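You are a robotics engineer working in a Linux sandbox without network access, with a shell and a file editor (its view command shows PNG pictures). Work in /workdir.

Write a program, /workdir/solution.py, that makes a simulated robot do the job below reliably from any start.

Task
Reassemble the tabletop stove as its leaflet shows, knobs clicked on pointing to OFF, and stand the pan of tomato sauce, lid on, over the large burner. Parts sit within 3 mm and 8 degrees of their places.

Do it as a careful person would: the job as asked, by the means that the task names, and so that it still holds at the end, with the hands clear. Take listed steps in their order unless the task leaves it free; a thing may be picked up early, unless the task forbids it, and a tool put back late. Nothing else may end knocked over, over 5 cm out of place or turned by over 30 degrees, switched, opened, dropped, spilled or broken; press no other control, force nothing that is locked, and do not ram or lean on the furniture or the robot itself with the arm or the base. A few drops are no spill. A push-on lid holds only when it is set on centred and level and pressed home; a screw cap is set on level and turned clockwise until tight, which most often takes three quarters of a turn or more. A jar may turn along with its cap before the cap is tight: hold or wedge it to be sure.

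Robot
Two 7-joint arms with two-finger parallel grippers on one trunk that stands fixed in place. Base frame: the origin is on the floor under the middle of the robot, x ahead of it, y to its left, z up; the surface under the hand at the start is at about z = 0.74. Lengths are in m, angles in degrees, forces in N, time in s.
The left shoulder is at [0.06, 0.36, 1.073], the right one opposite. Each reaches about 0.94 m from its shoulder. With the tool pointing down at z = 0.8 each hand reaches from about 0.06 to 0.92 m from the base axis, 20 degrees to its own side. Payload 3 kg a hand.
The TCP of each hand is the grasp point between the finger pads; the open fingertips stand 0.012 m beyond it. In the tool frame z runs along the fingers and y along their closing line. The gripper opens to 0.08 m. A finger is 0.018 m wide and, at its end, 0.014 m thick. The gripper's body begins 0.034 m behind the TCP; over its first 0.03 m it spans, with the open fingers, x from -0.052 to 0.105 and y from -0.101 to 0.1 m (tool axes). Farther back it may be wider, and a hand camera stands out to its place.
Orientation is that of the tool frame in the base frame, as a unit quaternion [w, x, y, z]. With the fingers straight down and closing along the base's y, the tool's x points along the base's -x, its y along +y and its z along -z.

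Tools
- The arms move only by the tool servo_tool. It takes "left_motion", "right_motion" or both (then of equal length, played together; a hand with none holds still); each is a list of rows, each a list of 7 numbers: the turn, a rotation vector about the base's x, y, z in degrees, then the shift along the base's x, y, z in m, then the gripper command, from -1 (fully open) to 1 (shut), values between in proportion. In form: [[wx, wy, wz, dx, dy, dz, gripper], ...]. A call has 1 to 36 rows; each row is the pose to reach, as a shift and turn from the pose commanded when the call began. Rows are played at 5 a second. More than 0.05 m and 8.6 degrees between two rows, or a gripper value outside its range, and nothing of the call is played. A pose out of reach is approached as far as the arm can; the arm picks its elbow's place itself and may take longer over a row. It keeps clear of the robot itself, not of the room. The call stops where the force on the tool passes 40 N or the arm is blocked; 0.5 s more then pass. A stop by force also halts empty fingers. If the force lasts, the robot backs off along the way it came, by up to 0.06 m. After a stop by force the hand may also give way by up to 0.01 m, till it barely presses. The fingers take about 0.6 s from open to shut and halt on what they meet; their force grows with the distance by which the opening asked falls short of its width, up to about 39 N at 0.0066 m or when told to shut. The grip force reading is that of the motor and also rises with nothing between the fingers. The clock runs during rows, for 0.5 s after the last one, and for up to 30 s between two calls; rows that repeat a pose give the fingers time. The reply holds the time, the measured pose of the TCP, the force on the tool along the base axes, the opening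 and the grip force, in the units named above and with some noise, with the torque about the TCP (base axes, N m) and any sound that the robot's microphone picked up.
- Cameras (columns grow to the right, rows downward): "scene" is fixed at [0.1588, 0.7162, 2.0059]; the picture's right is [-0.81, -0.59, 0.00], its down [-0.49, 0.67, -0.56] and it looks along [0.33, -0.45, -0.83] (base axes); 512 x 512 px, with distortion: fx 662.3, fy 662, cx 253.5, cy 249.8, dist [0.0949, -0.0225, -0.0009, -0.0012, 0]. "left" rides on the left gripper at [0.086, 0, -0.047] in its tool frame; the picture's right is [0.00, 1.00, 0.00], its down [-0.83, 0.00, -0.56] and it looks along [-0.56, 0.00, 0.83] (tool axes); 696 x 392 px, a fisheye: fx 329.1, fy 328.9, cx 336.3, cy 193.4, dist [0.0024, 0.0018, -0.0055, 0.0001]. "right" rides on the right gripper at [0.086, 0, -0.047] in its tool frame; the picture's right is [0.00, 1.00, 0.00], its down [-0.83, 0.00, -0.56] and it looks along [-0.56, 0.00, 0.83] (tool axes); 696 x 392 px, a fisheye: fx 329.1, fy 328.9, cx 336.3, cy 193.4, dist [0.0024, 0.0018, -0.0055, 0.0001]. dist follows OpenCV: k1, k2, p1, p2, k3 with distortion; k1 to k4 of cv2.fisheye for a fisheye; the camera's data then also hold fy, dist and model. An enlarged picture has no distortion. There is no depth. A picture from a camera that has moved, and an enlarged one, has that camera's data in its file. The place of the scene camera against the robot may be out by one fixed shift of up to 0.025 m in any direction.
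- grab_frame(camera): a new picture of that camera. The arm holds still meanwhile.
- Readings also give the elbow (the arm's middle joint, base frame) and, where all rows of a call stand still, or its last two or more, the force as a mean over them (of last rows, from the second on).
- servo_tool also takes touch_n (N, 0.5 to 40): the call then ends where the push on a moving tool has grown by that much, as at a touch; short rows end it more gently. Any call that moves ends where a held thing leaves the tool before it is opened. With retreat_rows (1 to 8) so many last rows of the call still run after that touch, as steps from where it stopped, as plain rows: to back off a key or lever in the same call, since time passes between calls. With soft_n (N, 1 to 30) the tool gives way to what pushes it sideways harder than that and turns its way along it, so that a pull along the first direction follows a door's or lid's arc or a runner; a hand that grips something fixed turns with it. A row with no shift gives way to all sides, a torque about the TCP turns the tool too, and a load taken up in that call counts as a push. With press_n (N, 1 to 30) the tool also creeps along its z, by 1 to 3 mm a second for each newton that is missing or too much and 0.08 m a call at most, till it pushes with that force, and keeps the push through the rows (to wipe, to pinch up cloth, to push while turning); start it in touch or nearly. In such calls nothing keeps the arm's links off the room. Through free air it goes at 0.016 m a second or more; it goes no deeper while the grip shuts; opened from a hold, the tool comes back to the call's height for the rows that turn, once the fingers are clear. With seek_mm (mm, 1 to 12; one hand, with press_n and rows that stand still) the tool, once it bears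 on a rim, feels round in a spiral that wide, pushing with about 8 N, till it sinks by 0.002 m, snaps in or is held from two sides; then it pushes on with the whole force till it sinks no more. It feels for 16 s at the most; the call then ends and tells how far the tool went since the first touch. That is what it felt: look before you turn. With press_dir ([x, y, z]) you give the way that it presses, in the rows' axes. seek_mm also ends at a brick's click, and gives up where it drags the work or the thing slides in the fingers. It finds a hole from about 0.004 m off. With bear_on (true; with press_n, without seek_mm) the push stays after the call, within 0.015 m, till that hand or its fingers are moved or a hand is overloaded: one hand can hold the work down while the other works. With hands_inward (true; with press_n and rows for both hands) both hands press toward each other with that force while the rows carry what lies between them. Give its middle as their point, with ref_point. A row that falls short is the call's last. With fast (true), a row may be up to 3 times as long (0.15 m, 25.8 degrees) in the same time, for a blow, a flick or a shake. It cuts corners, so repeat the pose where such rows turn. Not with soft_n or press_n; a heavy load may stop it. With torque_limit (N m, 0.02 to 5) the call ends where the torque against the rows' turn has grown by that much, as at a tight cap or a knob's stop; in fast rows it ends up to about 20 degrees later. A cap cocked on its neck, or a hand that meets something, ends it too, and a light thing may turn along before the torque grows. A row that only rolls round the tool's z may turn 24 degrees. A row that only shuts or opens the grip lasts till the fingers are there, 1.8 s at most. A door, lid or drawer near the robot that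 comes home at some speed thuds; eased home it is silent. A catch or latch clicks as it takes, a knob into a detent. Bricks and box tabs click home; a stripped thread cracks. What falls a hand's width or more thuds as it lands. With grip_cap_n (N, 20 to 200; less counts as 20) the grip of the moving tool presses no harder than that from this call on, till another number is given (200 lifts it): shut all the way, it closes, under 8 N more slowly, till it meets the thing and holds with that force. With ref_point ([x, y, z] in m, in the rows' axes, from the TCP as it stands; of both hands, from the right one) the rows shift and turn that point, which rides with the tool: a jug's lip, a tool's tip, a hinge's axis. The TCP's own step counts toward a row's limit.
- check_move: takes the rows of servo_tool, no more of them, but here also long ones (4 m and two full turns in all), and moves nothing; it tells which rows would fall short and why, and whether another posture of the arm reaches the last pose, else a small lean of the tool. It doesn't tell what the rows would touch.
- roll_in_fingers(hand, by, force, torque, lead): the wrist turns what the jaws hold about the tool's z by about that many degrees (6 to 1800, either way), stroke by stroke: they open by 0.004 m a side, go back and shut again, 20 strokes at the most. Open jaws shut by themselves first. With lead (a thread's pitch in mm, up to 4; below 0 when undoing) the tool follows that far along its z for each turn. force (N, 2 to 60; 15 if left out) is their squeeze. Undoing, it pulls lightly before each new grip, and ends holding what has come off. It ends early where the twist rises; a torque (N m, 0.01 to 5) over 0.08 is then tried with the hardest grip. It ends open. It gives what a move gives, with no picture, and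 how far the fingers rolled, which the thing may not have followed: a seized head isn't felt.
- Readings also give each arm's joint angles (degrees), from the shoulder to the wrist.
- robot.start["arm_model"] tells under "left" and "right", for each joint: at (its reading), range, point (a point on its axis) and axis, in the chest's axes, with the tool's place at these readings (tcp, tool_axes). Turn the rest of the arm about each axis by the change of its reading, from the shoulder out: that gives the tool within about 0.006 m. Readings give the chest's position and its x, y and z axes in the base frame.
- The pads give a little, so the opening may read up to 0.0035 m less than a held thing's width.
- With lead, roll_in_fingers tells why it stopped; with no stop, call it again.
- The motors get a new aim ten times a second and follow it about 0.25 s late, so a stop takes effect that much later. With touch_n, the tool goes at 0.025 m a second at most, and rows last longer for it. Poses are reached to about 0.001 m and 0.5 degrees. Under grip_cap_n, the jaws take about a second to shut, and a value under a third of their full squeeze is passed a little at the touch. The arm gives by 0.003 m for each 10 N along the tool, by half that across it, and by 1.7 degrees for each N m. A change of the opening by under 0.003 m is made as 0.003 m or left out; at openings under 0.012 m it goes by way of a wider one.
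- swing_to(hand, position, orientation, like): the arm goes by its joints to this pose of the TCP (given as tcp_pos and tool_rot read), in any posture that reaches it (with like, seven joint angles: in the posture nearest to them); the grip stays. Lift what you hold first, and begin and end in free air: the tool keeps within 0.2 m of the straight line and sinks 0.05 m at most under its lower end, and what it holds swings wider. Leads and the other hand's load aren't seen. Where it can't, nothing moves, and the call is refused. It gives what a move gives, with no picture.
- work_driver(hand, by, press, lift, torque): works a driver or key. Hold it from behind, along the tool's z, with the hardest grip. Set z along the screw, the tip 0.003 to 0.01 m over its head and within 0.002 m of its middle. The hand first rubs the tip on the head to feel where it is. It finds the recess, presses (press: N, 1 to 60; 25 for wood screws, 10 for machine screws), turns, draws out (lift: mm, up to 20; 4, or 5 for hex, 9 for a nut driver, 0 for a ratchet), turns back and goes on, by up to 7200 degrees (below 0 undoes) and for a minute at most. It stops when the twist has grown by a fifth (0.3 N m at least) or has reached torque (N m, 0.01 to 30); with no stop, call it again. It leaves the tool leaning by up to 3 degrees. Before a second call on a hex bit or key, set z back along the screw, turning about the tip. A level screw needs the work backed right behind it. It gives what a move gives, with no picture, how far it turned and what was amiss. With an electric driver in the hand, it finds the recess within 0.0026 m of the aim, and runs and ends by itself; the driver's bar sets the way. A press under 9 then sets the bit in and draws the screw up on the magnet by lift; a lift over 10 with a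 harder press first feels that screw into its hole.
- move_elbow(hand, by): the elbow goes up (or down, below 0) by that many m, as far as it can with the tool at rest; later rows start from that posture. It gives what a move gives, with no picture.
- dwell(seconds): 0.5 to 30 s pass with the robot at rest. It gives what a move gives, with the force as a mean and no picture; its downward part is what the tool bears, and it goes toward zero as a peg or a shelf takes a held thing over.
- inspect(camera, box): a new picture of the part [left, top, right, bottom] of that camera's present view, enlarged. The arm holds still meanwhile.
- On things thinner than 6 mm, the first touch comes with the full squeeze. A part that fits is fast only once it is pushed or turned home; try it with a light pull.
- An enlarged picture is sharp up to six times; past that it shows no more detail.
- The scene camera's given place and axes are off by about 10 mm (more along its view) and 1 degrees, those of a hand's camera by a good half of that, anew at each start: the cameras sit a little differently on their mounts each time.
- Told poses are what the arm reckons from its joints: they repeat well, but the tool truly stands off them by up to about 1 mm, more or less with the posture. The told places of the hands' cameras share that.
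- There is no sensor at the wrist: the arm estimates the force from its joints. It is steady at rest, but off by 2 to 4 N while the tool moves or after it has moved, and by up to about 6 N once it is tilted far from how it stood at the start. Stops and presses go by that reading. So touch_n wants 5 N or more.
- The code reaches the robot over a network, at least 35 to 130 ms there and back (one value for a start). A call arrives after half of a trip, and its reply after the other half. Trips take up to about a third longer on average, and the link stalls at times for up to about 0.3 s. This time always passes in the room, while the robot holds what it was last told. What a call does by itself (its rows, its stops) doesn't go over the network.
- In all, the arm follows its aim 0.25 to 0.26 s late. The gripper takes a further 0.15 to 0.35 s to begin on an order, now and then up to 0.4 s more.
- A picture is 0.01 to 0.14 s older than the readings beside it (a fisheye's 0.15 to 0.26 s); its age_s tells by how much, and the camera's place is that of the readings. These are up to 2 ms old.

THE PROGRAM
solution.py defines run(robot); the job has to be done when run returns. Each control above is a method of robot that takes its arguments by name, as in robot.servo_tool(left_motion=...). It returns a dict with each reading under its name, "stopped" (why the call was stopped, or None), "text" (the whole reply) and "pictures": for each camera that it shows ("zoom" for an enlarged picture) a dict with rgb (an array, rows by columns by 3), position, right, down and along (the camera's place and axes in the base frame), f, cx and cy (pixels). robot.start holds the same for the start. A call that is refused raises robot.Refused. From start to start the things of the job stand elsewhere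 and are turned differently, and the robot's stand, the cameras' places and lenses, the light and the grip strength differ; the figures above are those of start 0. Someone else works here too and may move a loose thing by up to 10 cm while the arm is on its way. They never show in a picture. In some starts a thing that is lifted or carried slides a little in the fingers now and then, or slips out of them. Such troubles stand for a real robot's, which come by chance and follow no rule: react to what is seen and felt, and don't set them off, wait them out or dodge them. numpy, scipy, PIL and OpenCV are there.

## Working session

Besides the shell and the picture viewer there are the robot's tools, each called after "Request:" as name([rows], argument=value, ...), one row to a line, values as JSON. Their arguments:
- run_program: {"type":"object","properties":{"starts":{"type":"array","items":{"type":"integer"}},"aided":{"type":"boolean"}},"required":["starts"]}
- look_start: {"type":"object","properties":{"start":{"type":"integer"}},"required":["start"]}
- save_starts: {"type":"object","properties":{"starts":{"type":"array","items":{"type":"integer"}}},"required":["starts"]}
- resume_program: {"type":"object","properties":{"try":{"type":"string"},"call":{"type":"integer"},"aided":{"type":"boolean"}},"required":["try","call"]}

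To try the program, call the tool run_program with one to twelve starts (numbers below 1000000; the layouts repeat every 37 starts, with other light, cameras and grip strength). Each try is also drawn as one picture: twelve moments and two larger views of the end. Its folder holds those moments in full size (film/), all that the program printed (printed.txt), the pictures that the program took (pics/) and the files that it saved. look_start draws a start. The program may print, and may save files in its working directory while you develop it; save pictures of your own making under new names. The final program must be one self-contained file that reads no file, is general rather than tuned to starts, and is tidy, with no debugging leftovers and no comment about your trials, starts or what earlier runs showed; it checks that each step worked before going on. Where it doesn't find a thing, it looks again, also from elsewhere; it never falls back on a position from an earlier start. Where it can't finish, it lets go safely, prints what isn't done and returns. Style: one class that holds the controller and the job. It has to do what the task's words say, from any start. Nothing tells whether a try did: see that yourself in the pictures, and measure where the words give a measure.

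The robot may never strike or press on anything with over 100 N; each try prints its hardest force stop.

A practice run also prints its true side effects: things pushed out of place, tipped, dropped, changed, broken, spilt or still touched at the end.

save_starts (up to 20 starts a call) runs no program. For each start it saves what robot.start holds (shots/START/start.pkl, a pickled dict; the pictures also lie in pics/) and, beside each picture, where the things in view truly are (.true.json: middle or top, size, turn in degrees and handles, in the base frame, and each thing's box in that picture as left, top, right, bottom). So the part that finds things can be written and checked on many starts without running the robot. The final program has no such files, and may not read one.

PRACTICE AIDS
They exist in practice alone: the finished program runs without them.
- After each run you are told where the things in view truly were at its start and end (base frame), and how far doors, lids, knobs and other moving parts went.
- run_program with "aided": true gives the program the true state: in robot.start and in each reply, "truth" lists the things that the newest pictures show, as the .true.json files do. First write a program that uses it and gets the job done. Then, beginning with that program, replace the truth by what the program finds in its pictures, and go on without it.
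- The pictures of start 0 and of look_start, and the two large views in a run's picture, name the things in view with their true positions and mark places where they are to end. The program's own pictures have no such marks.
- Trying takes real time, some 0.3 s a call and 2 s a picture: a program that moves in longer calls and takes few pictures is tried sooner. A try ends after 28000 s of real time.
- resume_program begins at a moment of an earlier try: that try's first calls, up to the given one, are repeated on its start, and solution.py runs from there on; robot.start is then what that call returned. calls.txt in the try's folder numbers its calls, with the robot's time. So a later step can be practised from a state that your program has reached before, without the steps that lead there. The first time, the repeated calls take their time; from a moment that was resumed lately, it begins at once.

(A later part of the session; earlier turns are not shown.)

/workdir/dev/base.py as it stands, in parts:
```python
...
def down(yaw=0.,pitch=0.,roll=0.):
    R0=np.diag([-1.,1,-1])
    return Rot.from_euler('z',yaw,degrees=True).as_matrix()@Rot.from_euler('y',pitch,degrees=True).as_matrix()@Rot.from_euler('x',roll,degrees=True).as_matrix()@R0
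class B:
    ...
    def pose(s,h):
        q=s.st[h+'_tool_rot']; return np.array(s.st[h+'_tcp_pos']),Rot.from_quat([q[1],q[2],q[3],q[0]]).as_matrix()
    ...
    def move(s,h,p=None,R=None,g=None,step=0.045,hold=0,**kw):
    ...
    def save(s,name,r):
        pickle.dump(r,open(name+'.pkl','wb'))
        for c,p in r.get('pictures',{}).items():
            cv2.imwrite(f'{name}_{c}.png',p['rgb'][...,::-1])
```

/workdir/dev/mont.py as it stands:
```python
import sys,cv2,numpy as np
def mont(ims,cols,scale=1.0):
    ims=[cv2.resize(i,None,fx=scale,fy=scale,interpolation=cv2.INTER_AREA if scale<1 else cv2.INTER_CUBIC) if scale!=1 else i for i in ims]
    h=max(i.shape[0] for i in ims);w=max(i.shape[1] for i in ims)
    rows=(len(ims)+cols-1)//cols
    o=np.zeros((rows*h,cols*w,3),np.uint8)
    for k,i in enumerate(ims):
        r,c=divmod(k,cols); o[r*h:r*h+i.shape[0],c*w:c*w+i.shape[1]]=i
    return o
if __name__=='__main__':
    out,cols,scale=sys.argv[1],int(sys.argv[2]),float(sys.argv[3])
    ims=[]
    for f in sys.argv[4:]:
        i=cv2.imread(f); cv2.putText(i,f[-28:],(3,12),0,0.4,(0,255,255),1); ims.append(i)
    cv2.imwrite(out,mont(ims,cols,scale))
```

View /workdir/view/a.png

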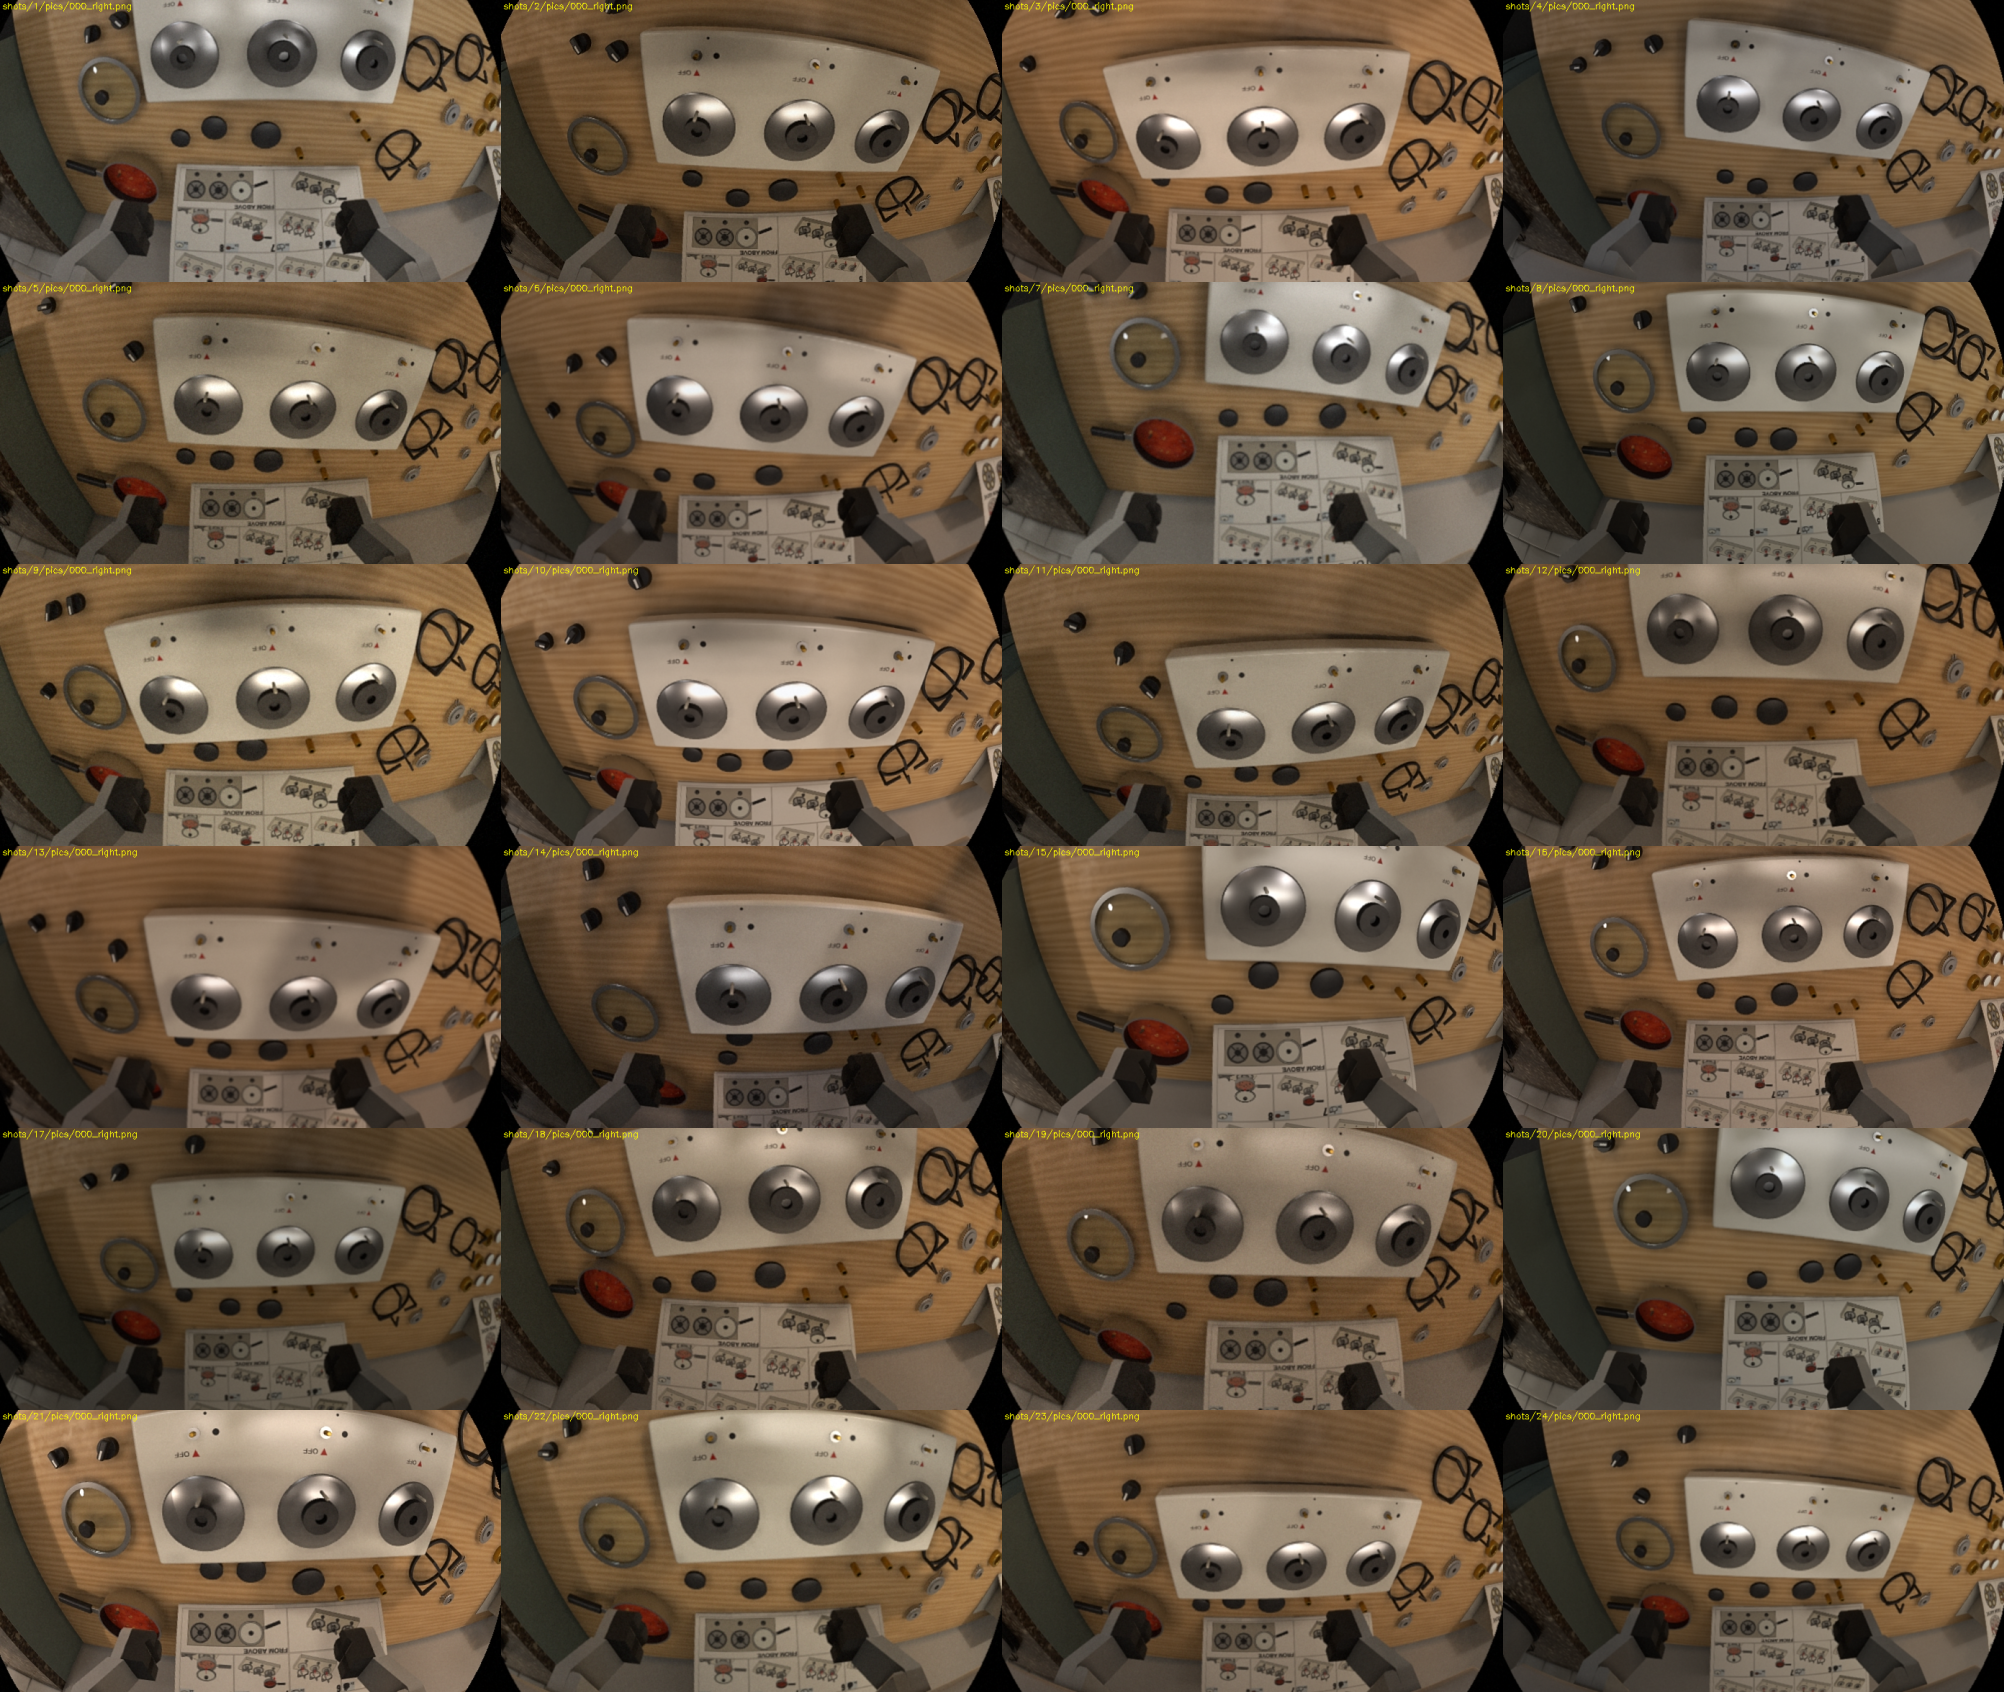

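```bash
cd /workdir; cat >> dev/base.py <<'E'
    def campose(s,h):
        p,R=s.pose(h)
        c,sn=0.8267,0.5626
        return p+R@np.array([0.086,0,-0.047]), R@np.array([[0,1,0],[-c,0,-sn],[-sn,0,c]]).T
    def zoom(s,h,P,rad,name):
        o,Rc=s.campose(h); q=Rc.T@(np.array(P)-o); d=np.linalg.norm(q)
        th=np.arccos(q[2]/d); u=q[:2]/max(1e-9,np.linalg.norm(q[:2]))*th*329.1+[336.3,193.4]
        r=rad/d*329
        box=[max(0,u[0]-r),max(0,u[1]-r),min(696,u[0]+r),min(392,u[1]+r)]
        try:
            x=s.r.inspect(camera=h,box=[int(v) for v in box])
        except s.r.Refused as e:
            print('refused',name,box,e); return
        x['pose']=s.pose(h); x.pop('truth',None); s.save(name,x)
    def frame(s,h,name):
        x=s.r.grab_frame(camera=h); x['pose']=s.pose(h); s.save(name,x); return x
    def view(s,h,P,dist,yaw=0,pitch=0,off=0):
        """camera looks at P (off degrees from its axis toward the picture's top)"""
        R=down(yaw,pitch); a=np.radians(34.2-off)
        d=R@np.array([-np.sin(a),0,np.cos(a)])
        p=np.array(P)-d*dist-R@np.array([0.086,0,-0.047])
        r=s.move(h,p,R,hold=2)
        e=np.linalg.norm(s.pose(h)[0]-p)
        if e>0.003: print('short',e,P,yaw,pitch)
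E
cat dev/base.py > solution.py; cat >> solution.py <<'E'
def run(robot):
    b=B(robot)
    T={}
    for t in robot.start['truth']: T.setdefault(t['name'],[]).append(np.array(t['centre']))
    st=T['tabletop stove'][0]; a=np.radians(-4); ex=np.array([np.cos(a),np.sin(a),0]); ey=np.array([-np.sin(a),np.cos(a),0])
    h='right'
    b.move('left',[0.5,0.45,1.05])
    for k,y in enumerate([-0.145,0,0.145]):
        P=st+ex*0.025+ey*y+[0,0,0.025]
        b.view(h,P,0.2,0,0); b.zoom(h,P,0.06,f'burner{k}_a')
        Q=st-ex*0.075+ey*y+[0,0,0.02]
        b.zoom(h,Q,0.03,f'spindle{k}_a')
        b.view(h,Q,0.18,0,25); b.zoom(h,Q,0.03,f'spindle{k}_b'); b.zoom(h,P,0.06,f'burner{k}_b')
    P=st+ex*0.025+[0,0,0.025]; Q=st-ex*0.075+[0,0,0.02]
    b.view(h,Q,0.2,0,-30); b.zoom(h,Q,0.03,'spindle1_c');b.zoom(h,P,0.06,'burner1_c')
    b.view(h,Q,0.2,80,-30); b.zoom(h,Q,0.03,'spindle1_d');b.zoom(h,P,0.06,'burner1_d')
    b.move(h,[0.5,-0.38,1.0],down())
    P=T['control knob'][0]
    b.view(h,P,0.17,0,25); b.zoom(h,P,0.03,'knob_a')
    b.view(h,P,0.17,0,0); b.zoom(h,P,0.03,'knob_b')
    b.view(h,P,0.25,0,-30); b.zoom(h,P,0.03,'knob_c')
    P=T['pan lid'][0]
    b.view(h,P,0.25,0,0); b.zoom(h,P,0.085,'lid_a')
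    b.view(h,P,0.3,0,-35); b.zoom(h,P,0.085,'lid_b')
    P=T['small sauce pan'][0]
    b.view(h,P,0.3,0,0); b.zoom(h,P+[0,-0.05,0],0.15,'pan_a')
    b.view(h,P,0.35,0,-35); b.zoom(h,P+[0,-0.05,0],0.15,'pan_b')
    b.move(h,[0.7,-0.3,1.0],down())
    P=T['small flame cap'][0]
    b.view(h,P,0.2,0,0); b.zoom(h,P,0.04,'cap_a')
    b.view(h,P,0.28,0,-30); b.zoom(h,P,0.04,'cap_b')
    b.move(h,[0.5,-0.4,1.05],down())
    h='left'
    P=T['mixer tube'][0]
    b.view(h,P,0.2,0,0); b.zoom(h,P,0.03,'tube_a')
    P=T['large burner crown'][0]
    b.view(h,P,0.17,0,25); b.zoom(h,P,0.05,'crown_a')
    b.view(h,P,0.17,0,0); b.zoom(h,P,0.05,'crown_b')
    b.view(h,P,0.28,0,-38); b.zoom(h,P,0.05,'crown_c')
    P=T['pan stand'][2]
    b.view(h,P,0.25,0,25); b.zoom(h,P,0.08,'stand_a')
    b.view(h,P,0.25,0,0); b.zoom(h,P,0.08,'stand_b')
    b.view(h,P,0.28,-45,-30); b.zoom(h,P,0.08,'stand_c')
E
```

```text
(no output)
```

Request:
run_program(starts=[0], aided=true)

```text
start 0: the program ran to its end; ended at 62 s after 60 calls; force stops 0; side effects: none; picture: runs/004_start0/film.png
truly, at the start (base frame, m): tabletop stove middle [0.613, -0.115, 0.779], turned -94.0 degrees; mixer tube middle [0.781, 0.072, 0.755], turned -96.0 degrees; large burner crown middle [0.707, 0.379, 0.749], turned -98.0 degrees; large flame cap middle [0.804, -0.128, 0.745], turned -94.0 degrees; pan stand middle [0.607, 0.212, 0.766], turned -79.0 degrees; mixer tube middle [0.803, -0.055, 0.755], turned -60.0 degrees; medium burner crown middle [0.914, 0.283, 0.749], turned -129.0 degrees; medium flame cap middle [0.785, -0.228, 0.745], turned -79.0 degrees; pan stand middle [0.762, 0.194, 0.766], turned -84.0 degrees; mixer tube middle [0.788, 0.001, 0.755], turned -116.0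 degrees; small burner crown middle [0.85, 0.411, 0.749], turned -57.0 degrees; small flame cap middle [0.821, -0.312, 0.745], turned -98.0 degrees; pan stand middle [0.495, 0.39, 0.766], turned -82.0 degrees; small sauce pan middle [0.841, -0.489, 0.762], turned -96.0 degrees; pan lid middle [0.671, -0.462, 0.759], turned -91.0 degrees; control knob middle [0.49, -0.383, 0.752], turned -80.0 degrees
truly, at the end (base frame, m): tabletop stove middle [0.613, -0.115, 0.779], turned -94.0 degrees; mixer tube middle [0.781, 0.072, 0.755], turned -96.0 degrees; large burner crown middle [0.707, 0.379, 0.749], turned -98.0 degrees; large flame cap middle [0.804, -0.128, 0.745], turned -94.0 degrees; pan stand middle [0.607, 0.212, 0.766], turned -79.0 degrees; mixer tube middle [0.803, -0.055, 0.755], turned -60.0 degrees; medium burner crown middle [0.914, 0.283, 0.749], turned -129.0 degrees; medium flame cap middle [0.785, -0.228, 0.745], turned -79.0 degrees; pan stand middle [0.762, 0.194, 0.766], turned -84.0 degrees; mixer tube middle [0.788, 0.001, 0.755], turned -116.0 degrees; small burner crown middle [0.85, 0.411, 0.749], turned -57.0 degrees; small flame cap middle [0.821, -0.312, 0.745], turned -98.0 degrees; pan stand middle [0.495, 0.39, 0.766], turned -82.0 degrees; small sauce pan middle [0.841, -0.489, 0.762], turned -96.0 degrees; pan lid middle [0.671, -0.462, 0.759], turned -91.0 degrees; control knob middle [0.49, -0.383, 0.752], turned -80.0 degrees
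short 0.16929610353069724 [ 0.49  -0.383  0.752] 0 25
refused knob_a [np.float64(148.1691870488444), 0, np.float64(265.80711799731307), np.float64(-194.75686090985766)] -194 is not a number from 0 to 392
short 0.0863112578707897 [ 0.49  -0.383  0.752] 0 0
short 0.07828559840198027 [ 0.49  -0.383  0.752] 0 -30
short 0.14185431939167964 [ 0.671 -0.462  0.759] 0 0
short 0.0330384593150448 [ 0.671 -0.462  0.759] 0 -35
short 0.21342343573517683 [ 0.841 -0.489  0.762] 0 0
```

```bash
cd /workdir; cat runs/004_start0/calls.txt | tr '\n' ';'; cd runs/004_start0; python3 ../../dev/mont.py ../../view/a.png 3 0.9 burner*_a_zoom.png burner*_b_zoom.png burner1_[cd]_zoom.png;  python3 ../../dev/mont.py ../../view/b.png 3 0.9 spindle*_a_zoom.png spindle*_b_zoom.png spindle1_[cd]_zoom.png
```

```text
1 2.1 s servo_tool;2 3.9 s servo_tool;3 4.0 s inspect;4 4.2 s inspect;5 6.0 s servo_tool;6 6.1 s inspect;7 6.2 s inspect;8 8.0 s servo_tool;9 8.1 s inspect;10 8.2 s inspect;11 10.0 s servo_tool;12 10.1 s inspect;13 10.3 s inspect;14 12.1 s servo_tool;15 12.2 s inspect;16 12.3 s inspect;17 14.1 s servo_tool;18 14.2 s inspect;19 14.3 s inspect;20 16.9 s servo_tool;21 17.0 s inspect;22 17.1 s inspect;23 20.6 s servo_tool;24 20.7 s inspect;25 20.8 s inspect;26 21.8 s servo_tool;27 22.6 s servo_tool;28 24.3 s servo_tool;29 24.4 s inspect;30 25.9 s servo_tool;31 26.0 s inspect;32 27.9 s servo_tool;33 28.0 s inspect;34 29.4 s servo_tool;35 29.5 s inspect;36 31.1 s servo_tool;37 31.2 s inspect;38 33.0 s servo_tool;39 33.1 s inspect;40 35.9 s servo_tool;41 37.7 s servo_tool;42 37.8 s inspect;43 39.7 s servo_tool;44 39.8 s inspect;45 42.4 s servo_tool;46 46.4 s servo_tool;47 46.5 s inspect;48 48.9 s servo_tool;49 49.0 s inspect;50 50.8 s servo_tool;51 50.9 s inspect;52 54.6 s servo_tool;53 54.7 s inspect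;54 57.3 s servo_tool;55 57.4 s inspect;56 59.2 s servo_tool;57 59.3 s inspect;58 61.7 s servo_tool;59 61.8 s inspect;
```

View /workdir/view/a.png

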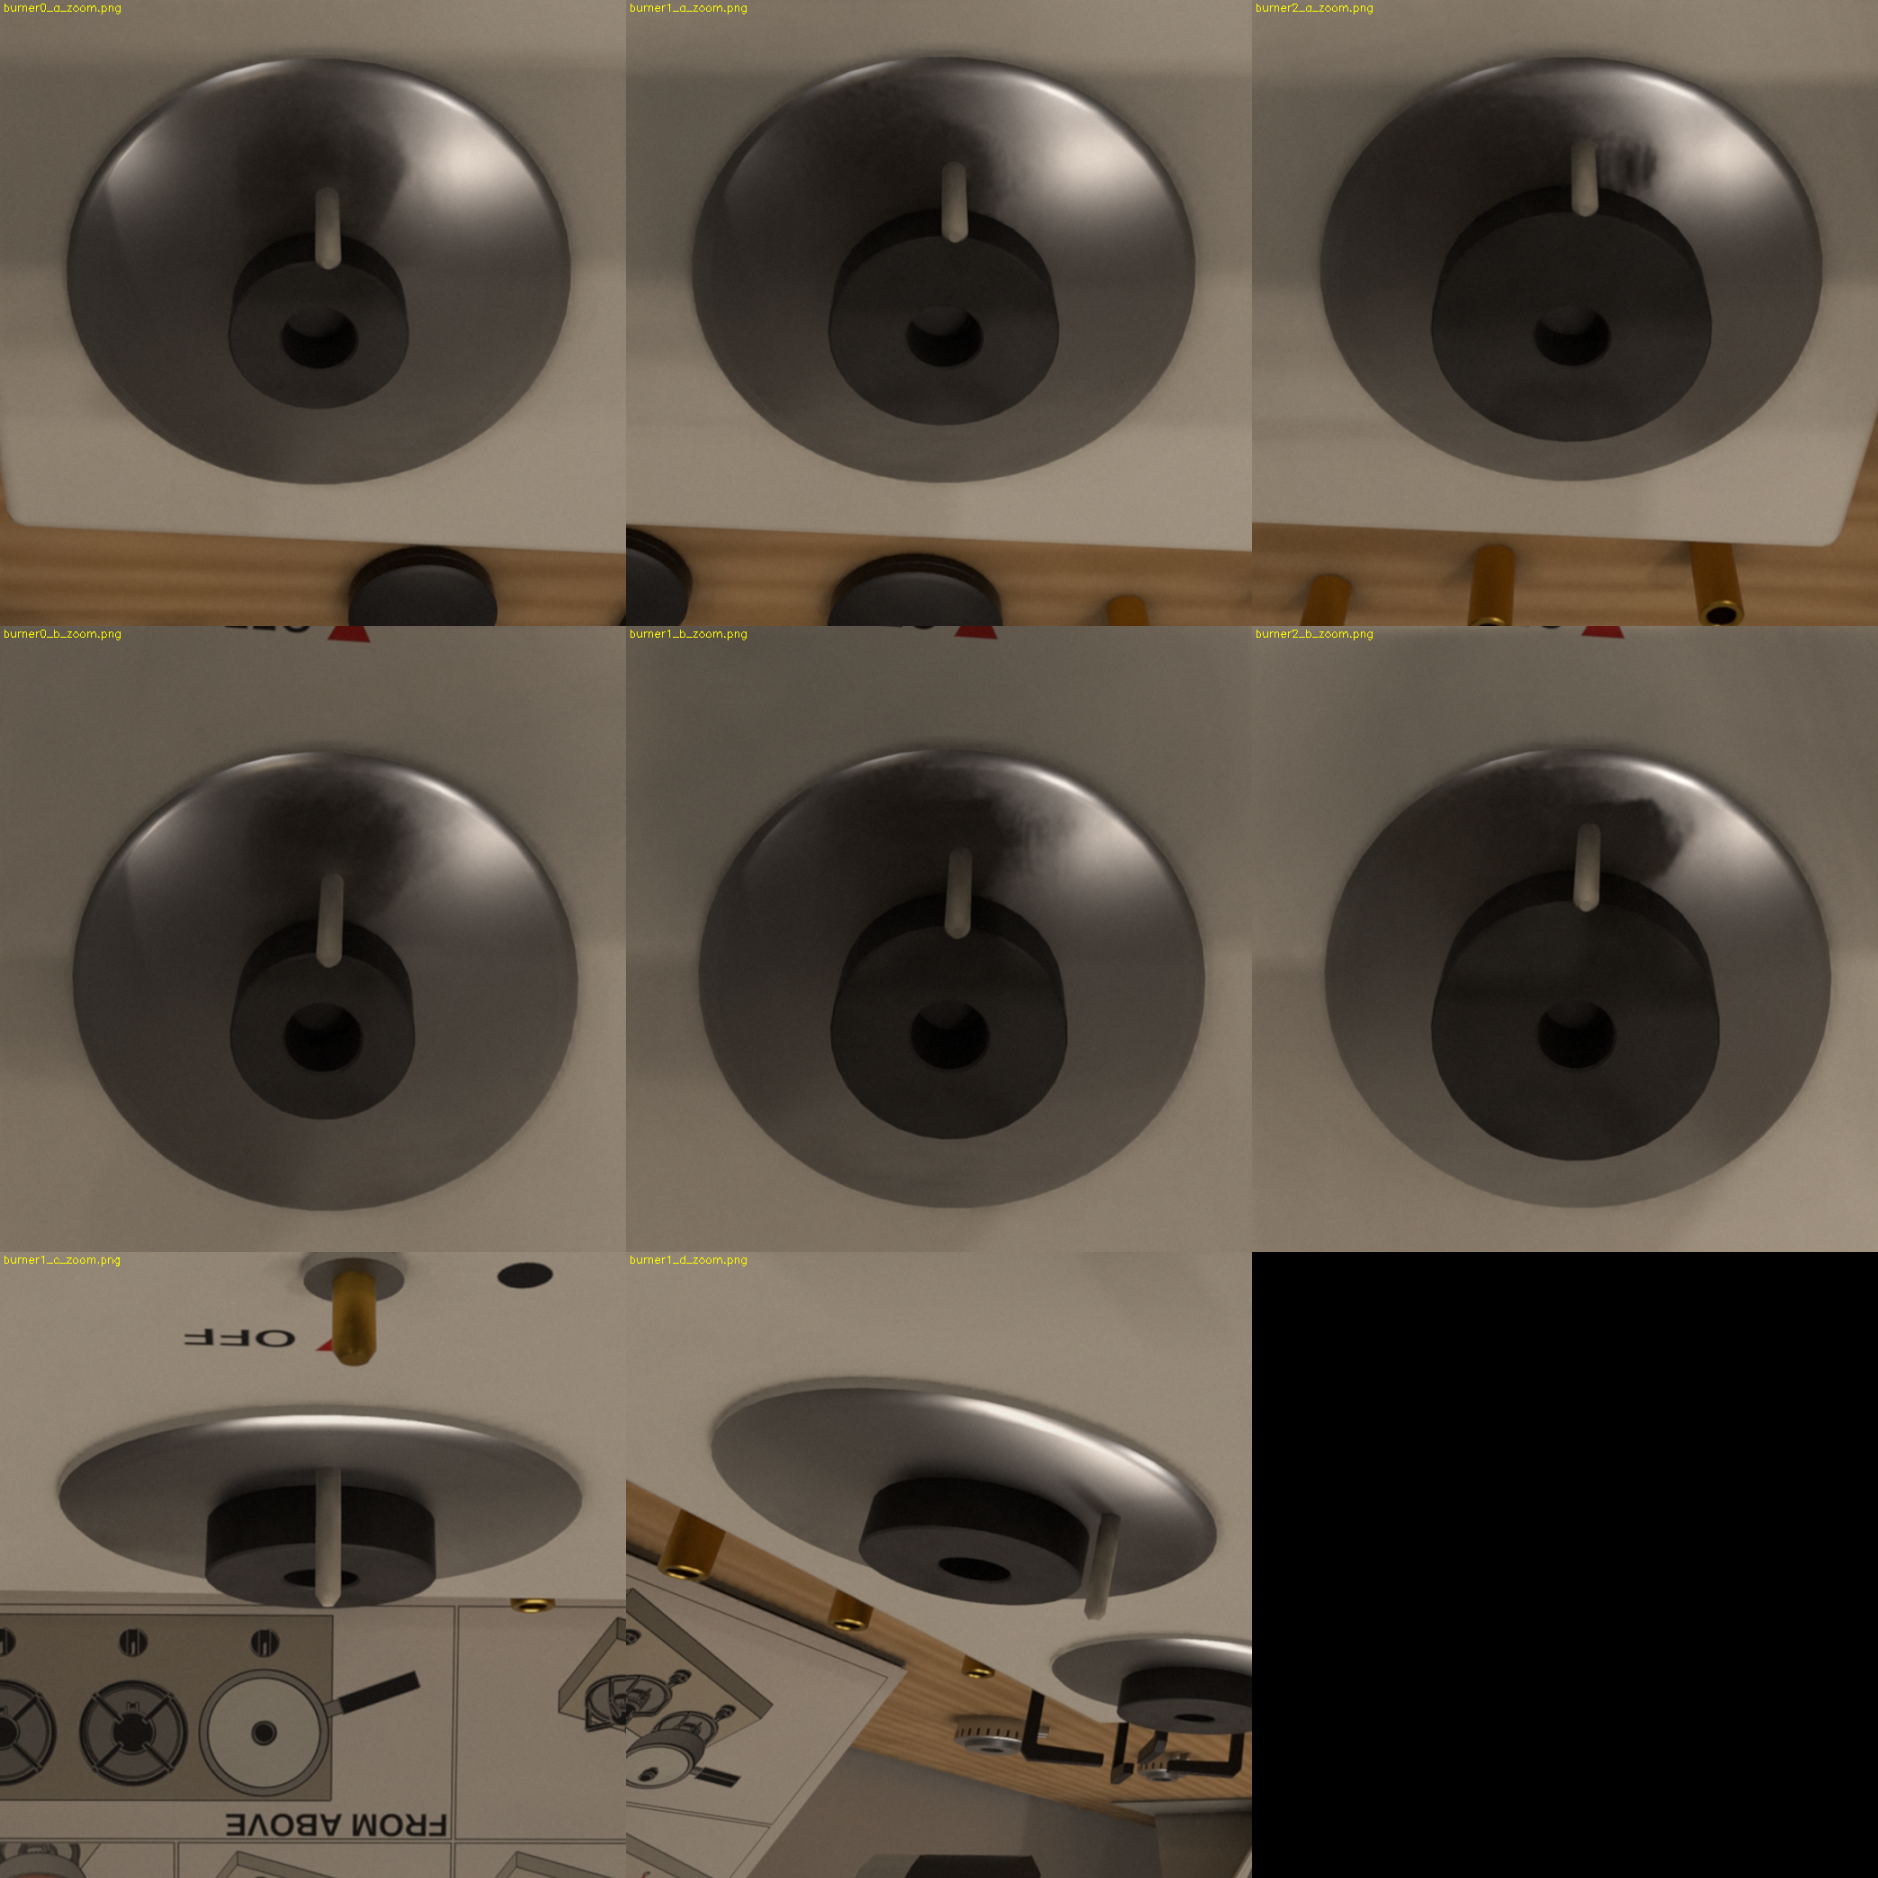

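View /workdir/view/b.png

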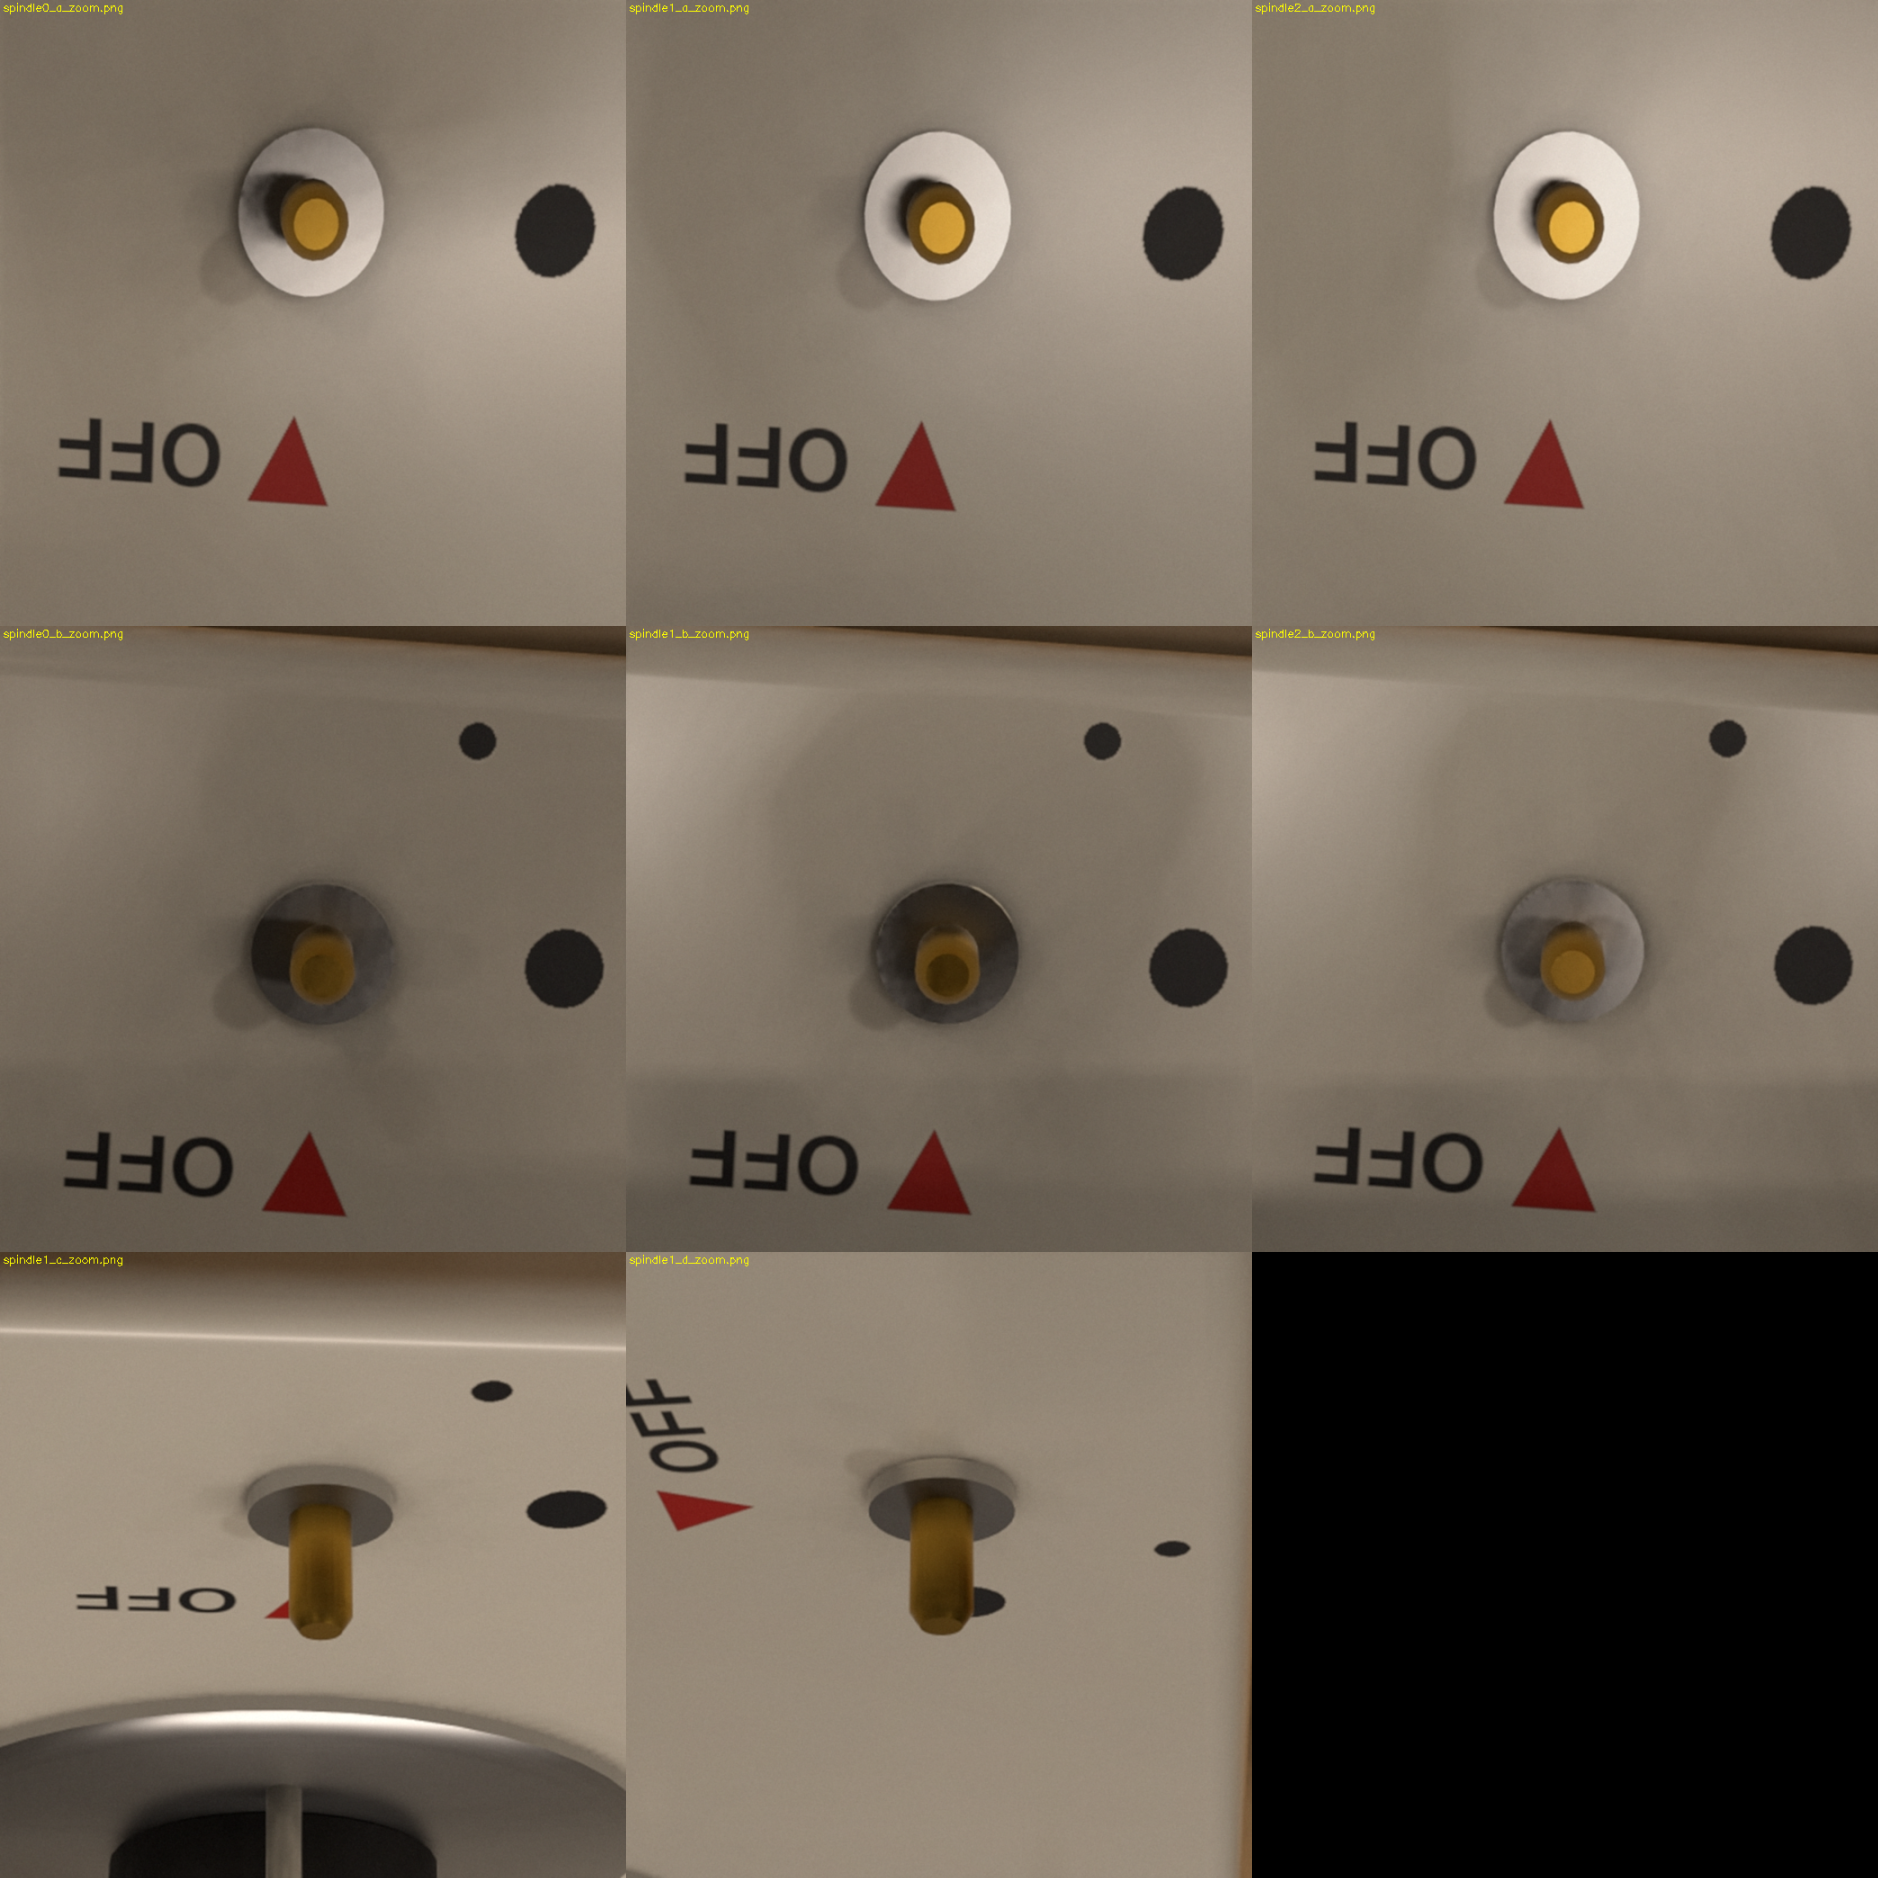

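```bash
cd /workdir/runs/004_start0; python3 - <<'E'
import cv2,sys,numpy as np
sys.path.insert(0,'../../dev')
from mont import mont
def g(n): 
    i=cv2.imread(n+'_zoom.png')[::-1,::-1]; return ((i/255.)**0.7*255).astype(np.uint8)
cv2.imwrite('../../view/a.png',mont([g(n) for n in 'crown_a crown_b crown_c stand_a stand_b stand_c'.split()],3,0.75))
cv2.imwrite('../../view/b.png',mont([g(n) for n in 'knob_b knob_c cap_a cap_b lid_b pan_a pan_b tube_a'.split()],4,0.6))
E
python3 - <<'E'
import pickle
for n in 'spindle1_d knob_b knob_c lid_a lid_b pan_a pan_b'.split():
    d=pickle.load(open(f'/workdir/runs/004_start0/{n}.pkl','rb')); print(n,d['pose'][0],d['pose'][1][:,2].round(2),d['pose'][1][:,0].round(2),d.keys())
E
```

```text
spindle1_d [ 0.5227 -0.1901  0.8875] [ 0.09  0.49 -0.87] [-0.15 -0.85 -0.5 ] dict_keys(['stopped', 'text', '6.92 times; it has an f, cx and cy of its own', 'pictures', 'pose'])
knob_b [ 0.4978 -0.3022  0.8705] [ 0.14  0.19 -0.97] [-0.83 -0.51 -0.21] dict_keys(['stopped', 'text', '3.50 times; it has an f, cx and cy of its own', 'pictures', 'pose'])
knob_c [ 0.4303 -0.3433  0.8662] [ 0.33  0.12 -0.93] [-0.9  -0.26 -0.35] dict_keys(['stopped', 'text', '6.16 times; it has an f, cx and cy of its own', 'pictures', 'pose'])
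lid_a [ 0.4999 -0.3883  0.8856] [ 0.22  0.06 -0.97] [-0.96 -0.18 -0.23] dict_keys(['stopped', 'text', '2.95 times; it has an f, cx and cy of its own', 'pictures', 'pose'])
lid_b [ 0.493  -0.4295  0.8795] [ 0.43  0.04 -0.9 ] [-0.9  -0.07 -0.43] dict_keys(['stopped', 'text', '3.40 times; it has an f, cx and cy of its own', 'pictures', 'pose'])
pan_a [ 0.5592 -0.4442  0.9009] [ 0.32  0.03 -0.95] [-0.94 -0.05 -0.33] dict_keys(['stopped', 'text', '2.22 times; it has an f, cx and cy of its own', 'pictures', 'pose'])
pan_b [ 0.6115 -0.4888  0.8969] [ 0.58 -0.   -0.82] [-0.82 -0.   -0.58] dict_keys(['stopped', 'text', '2.05 times; it has an f, cx and cy of its own', 'pictures', 'pose'])
```

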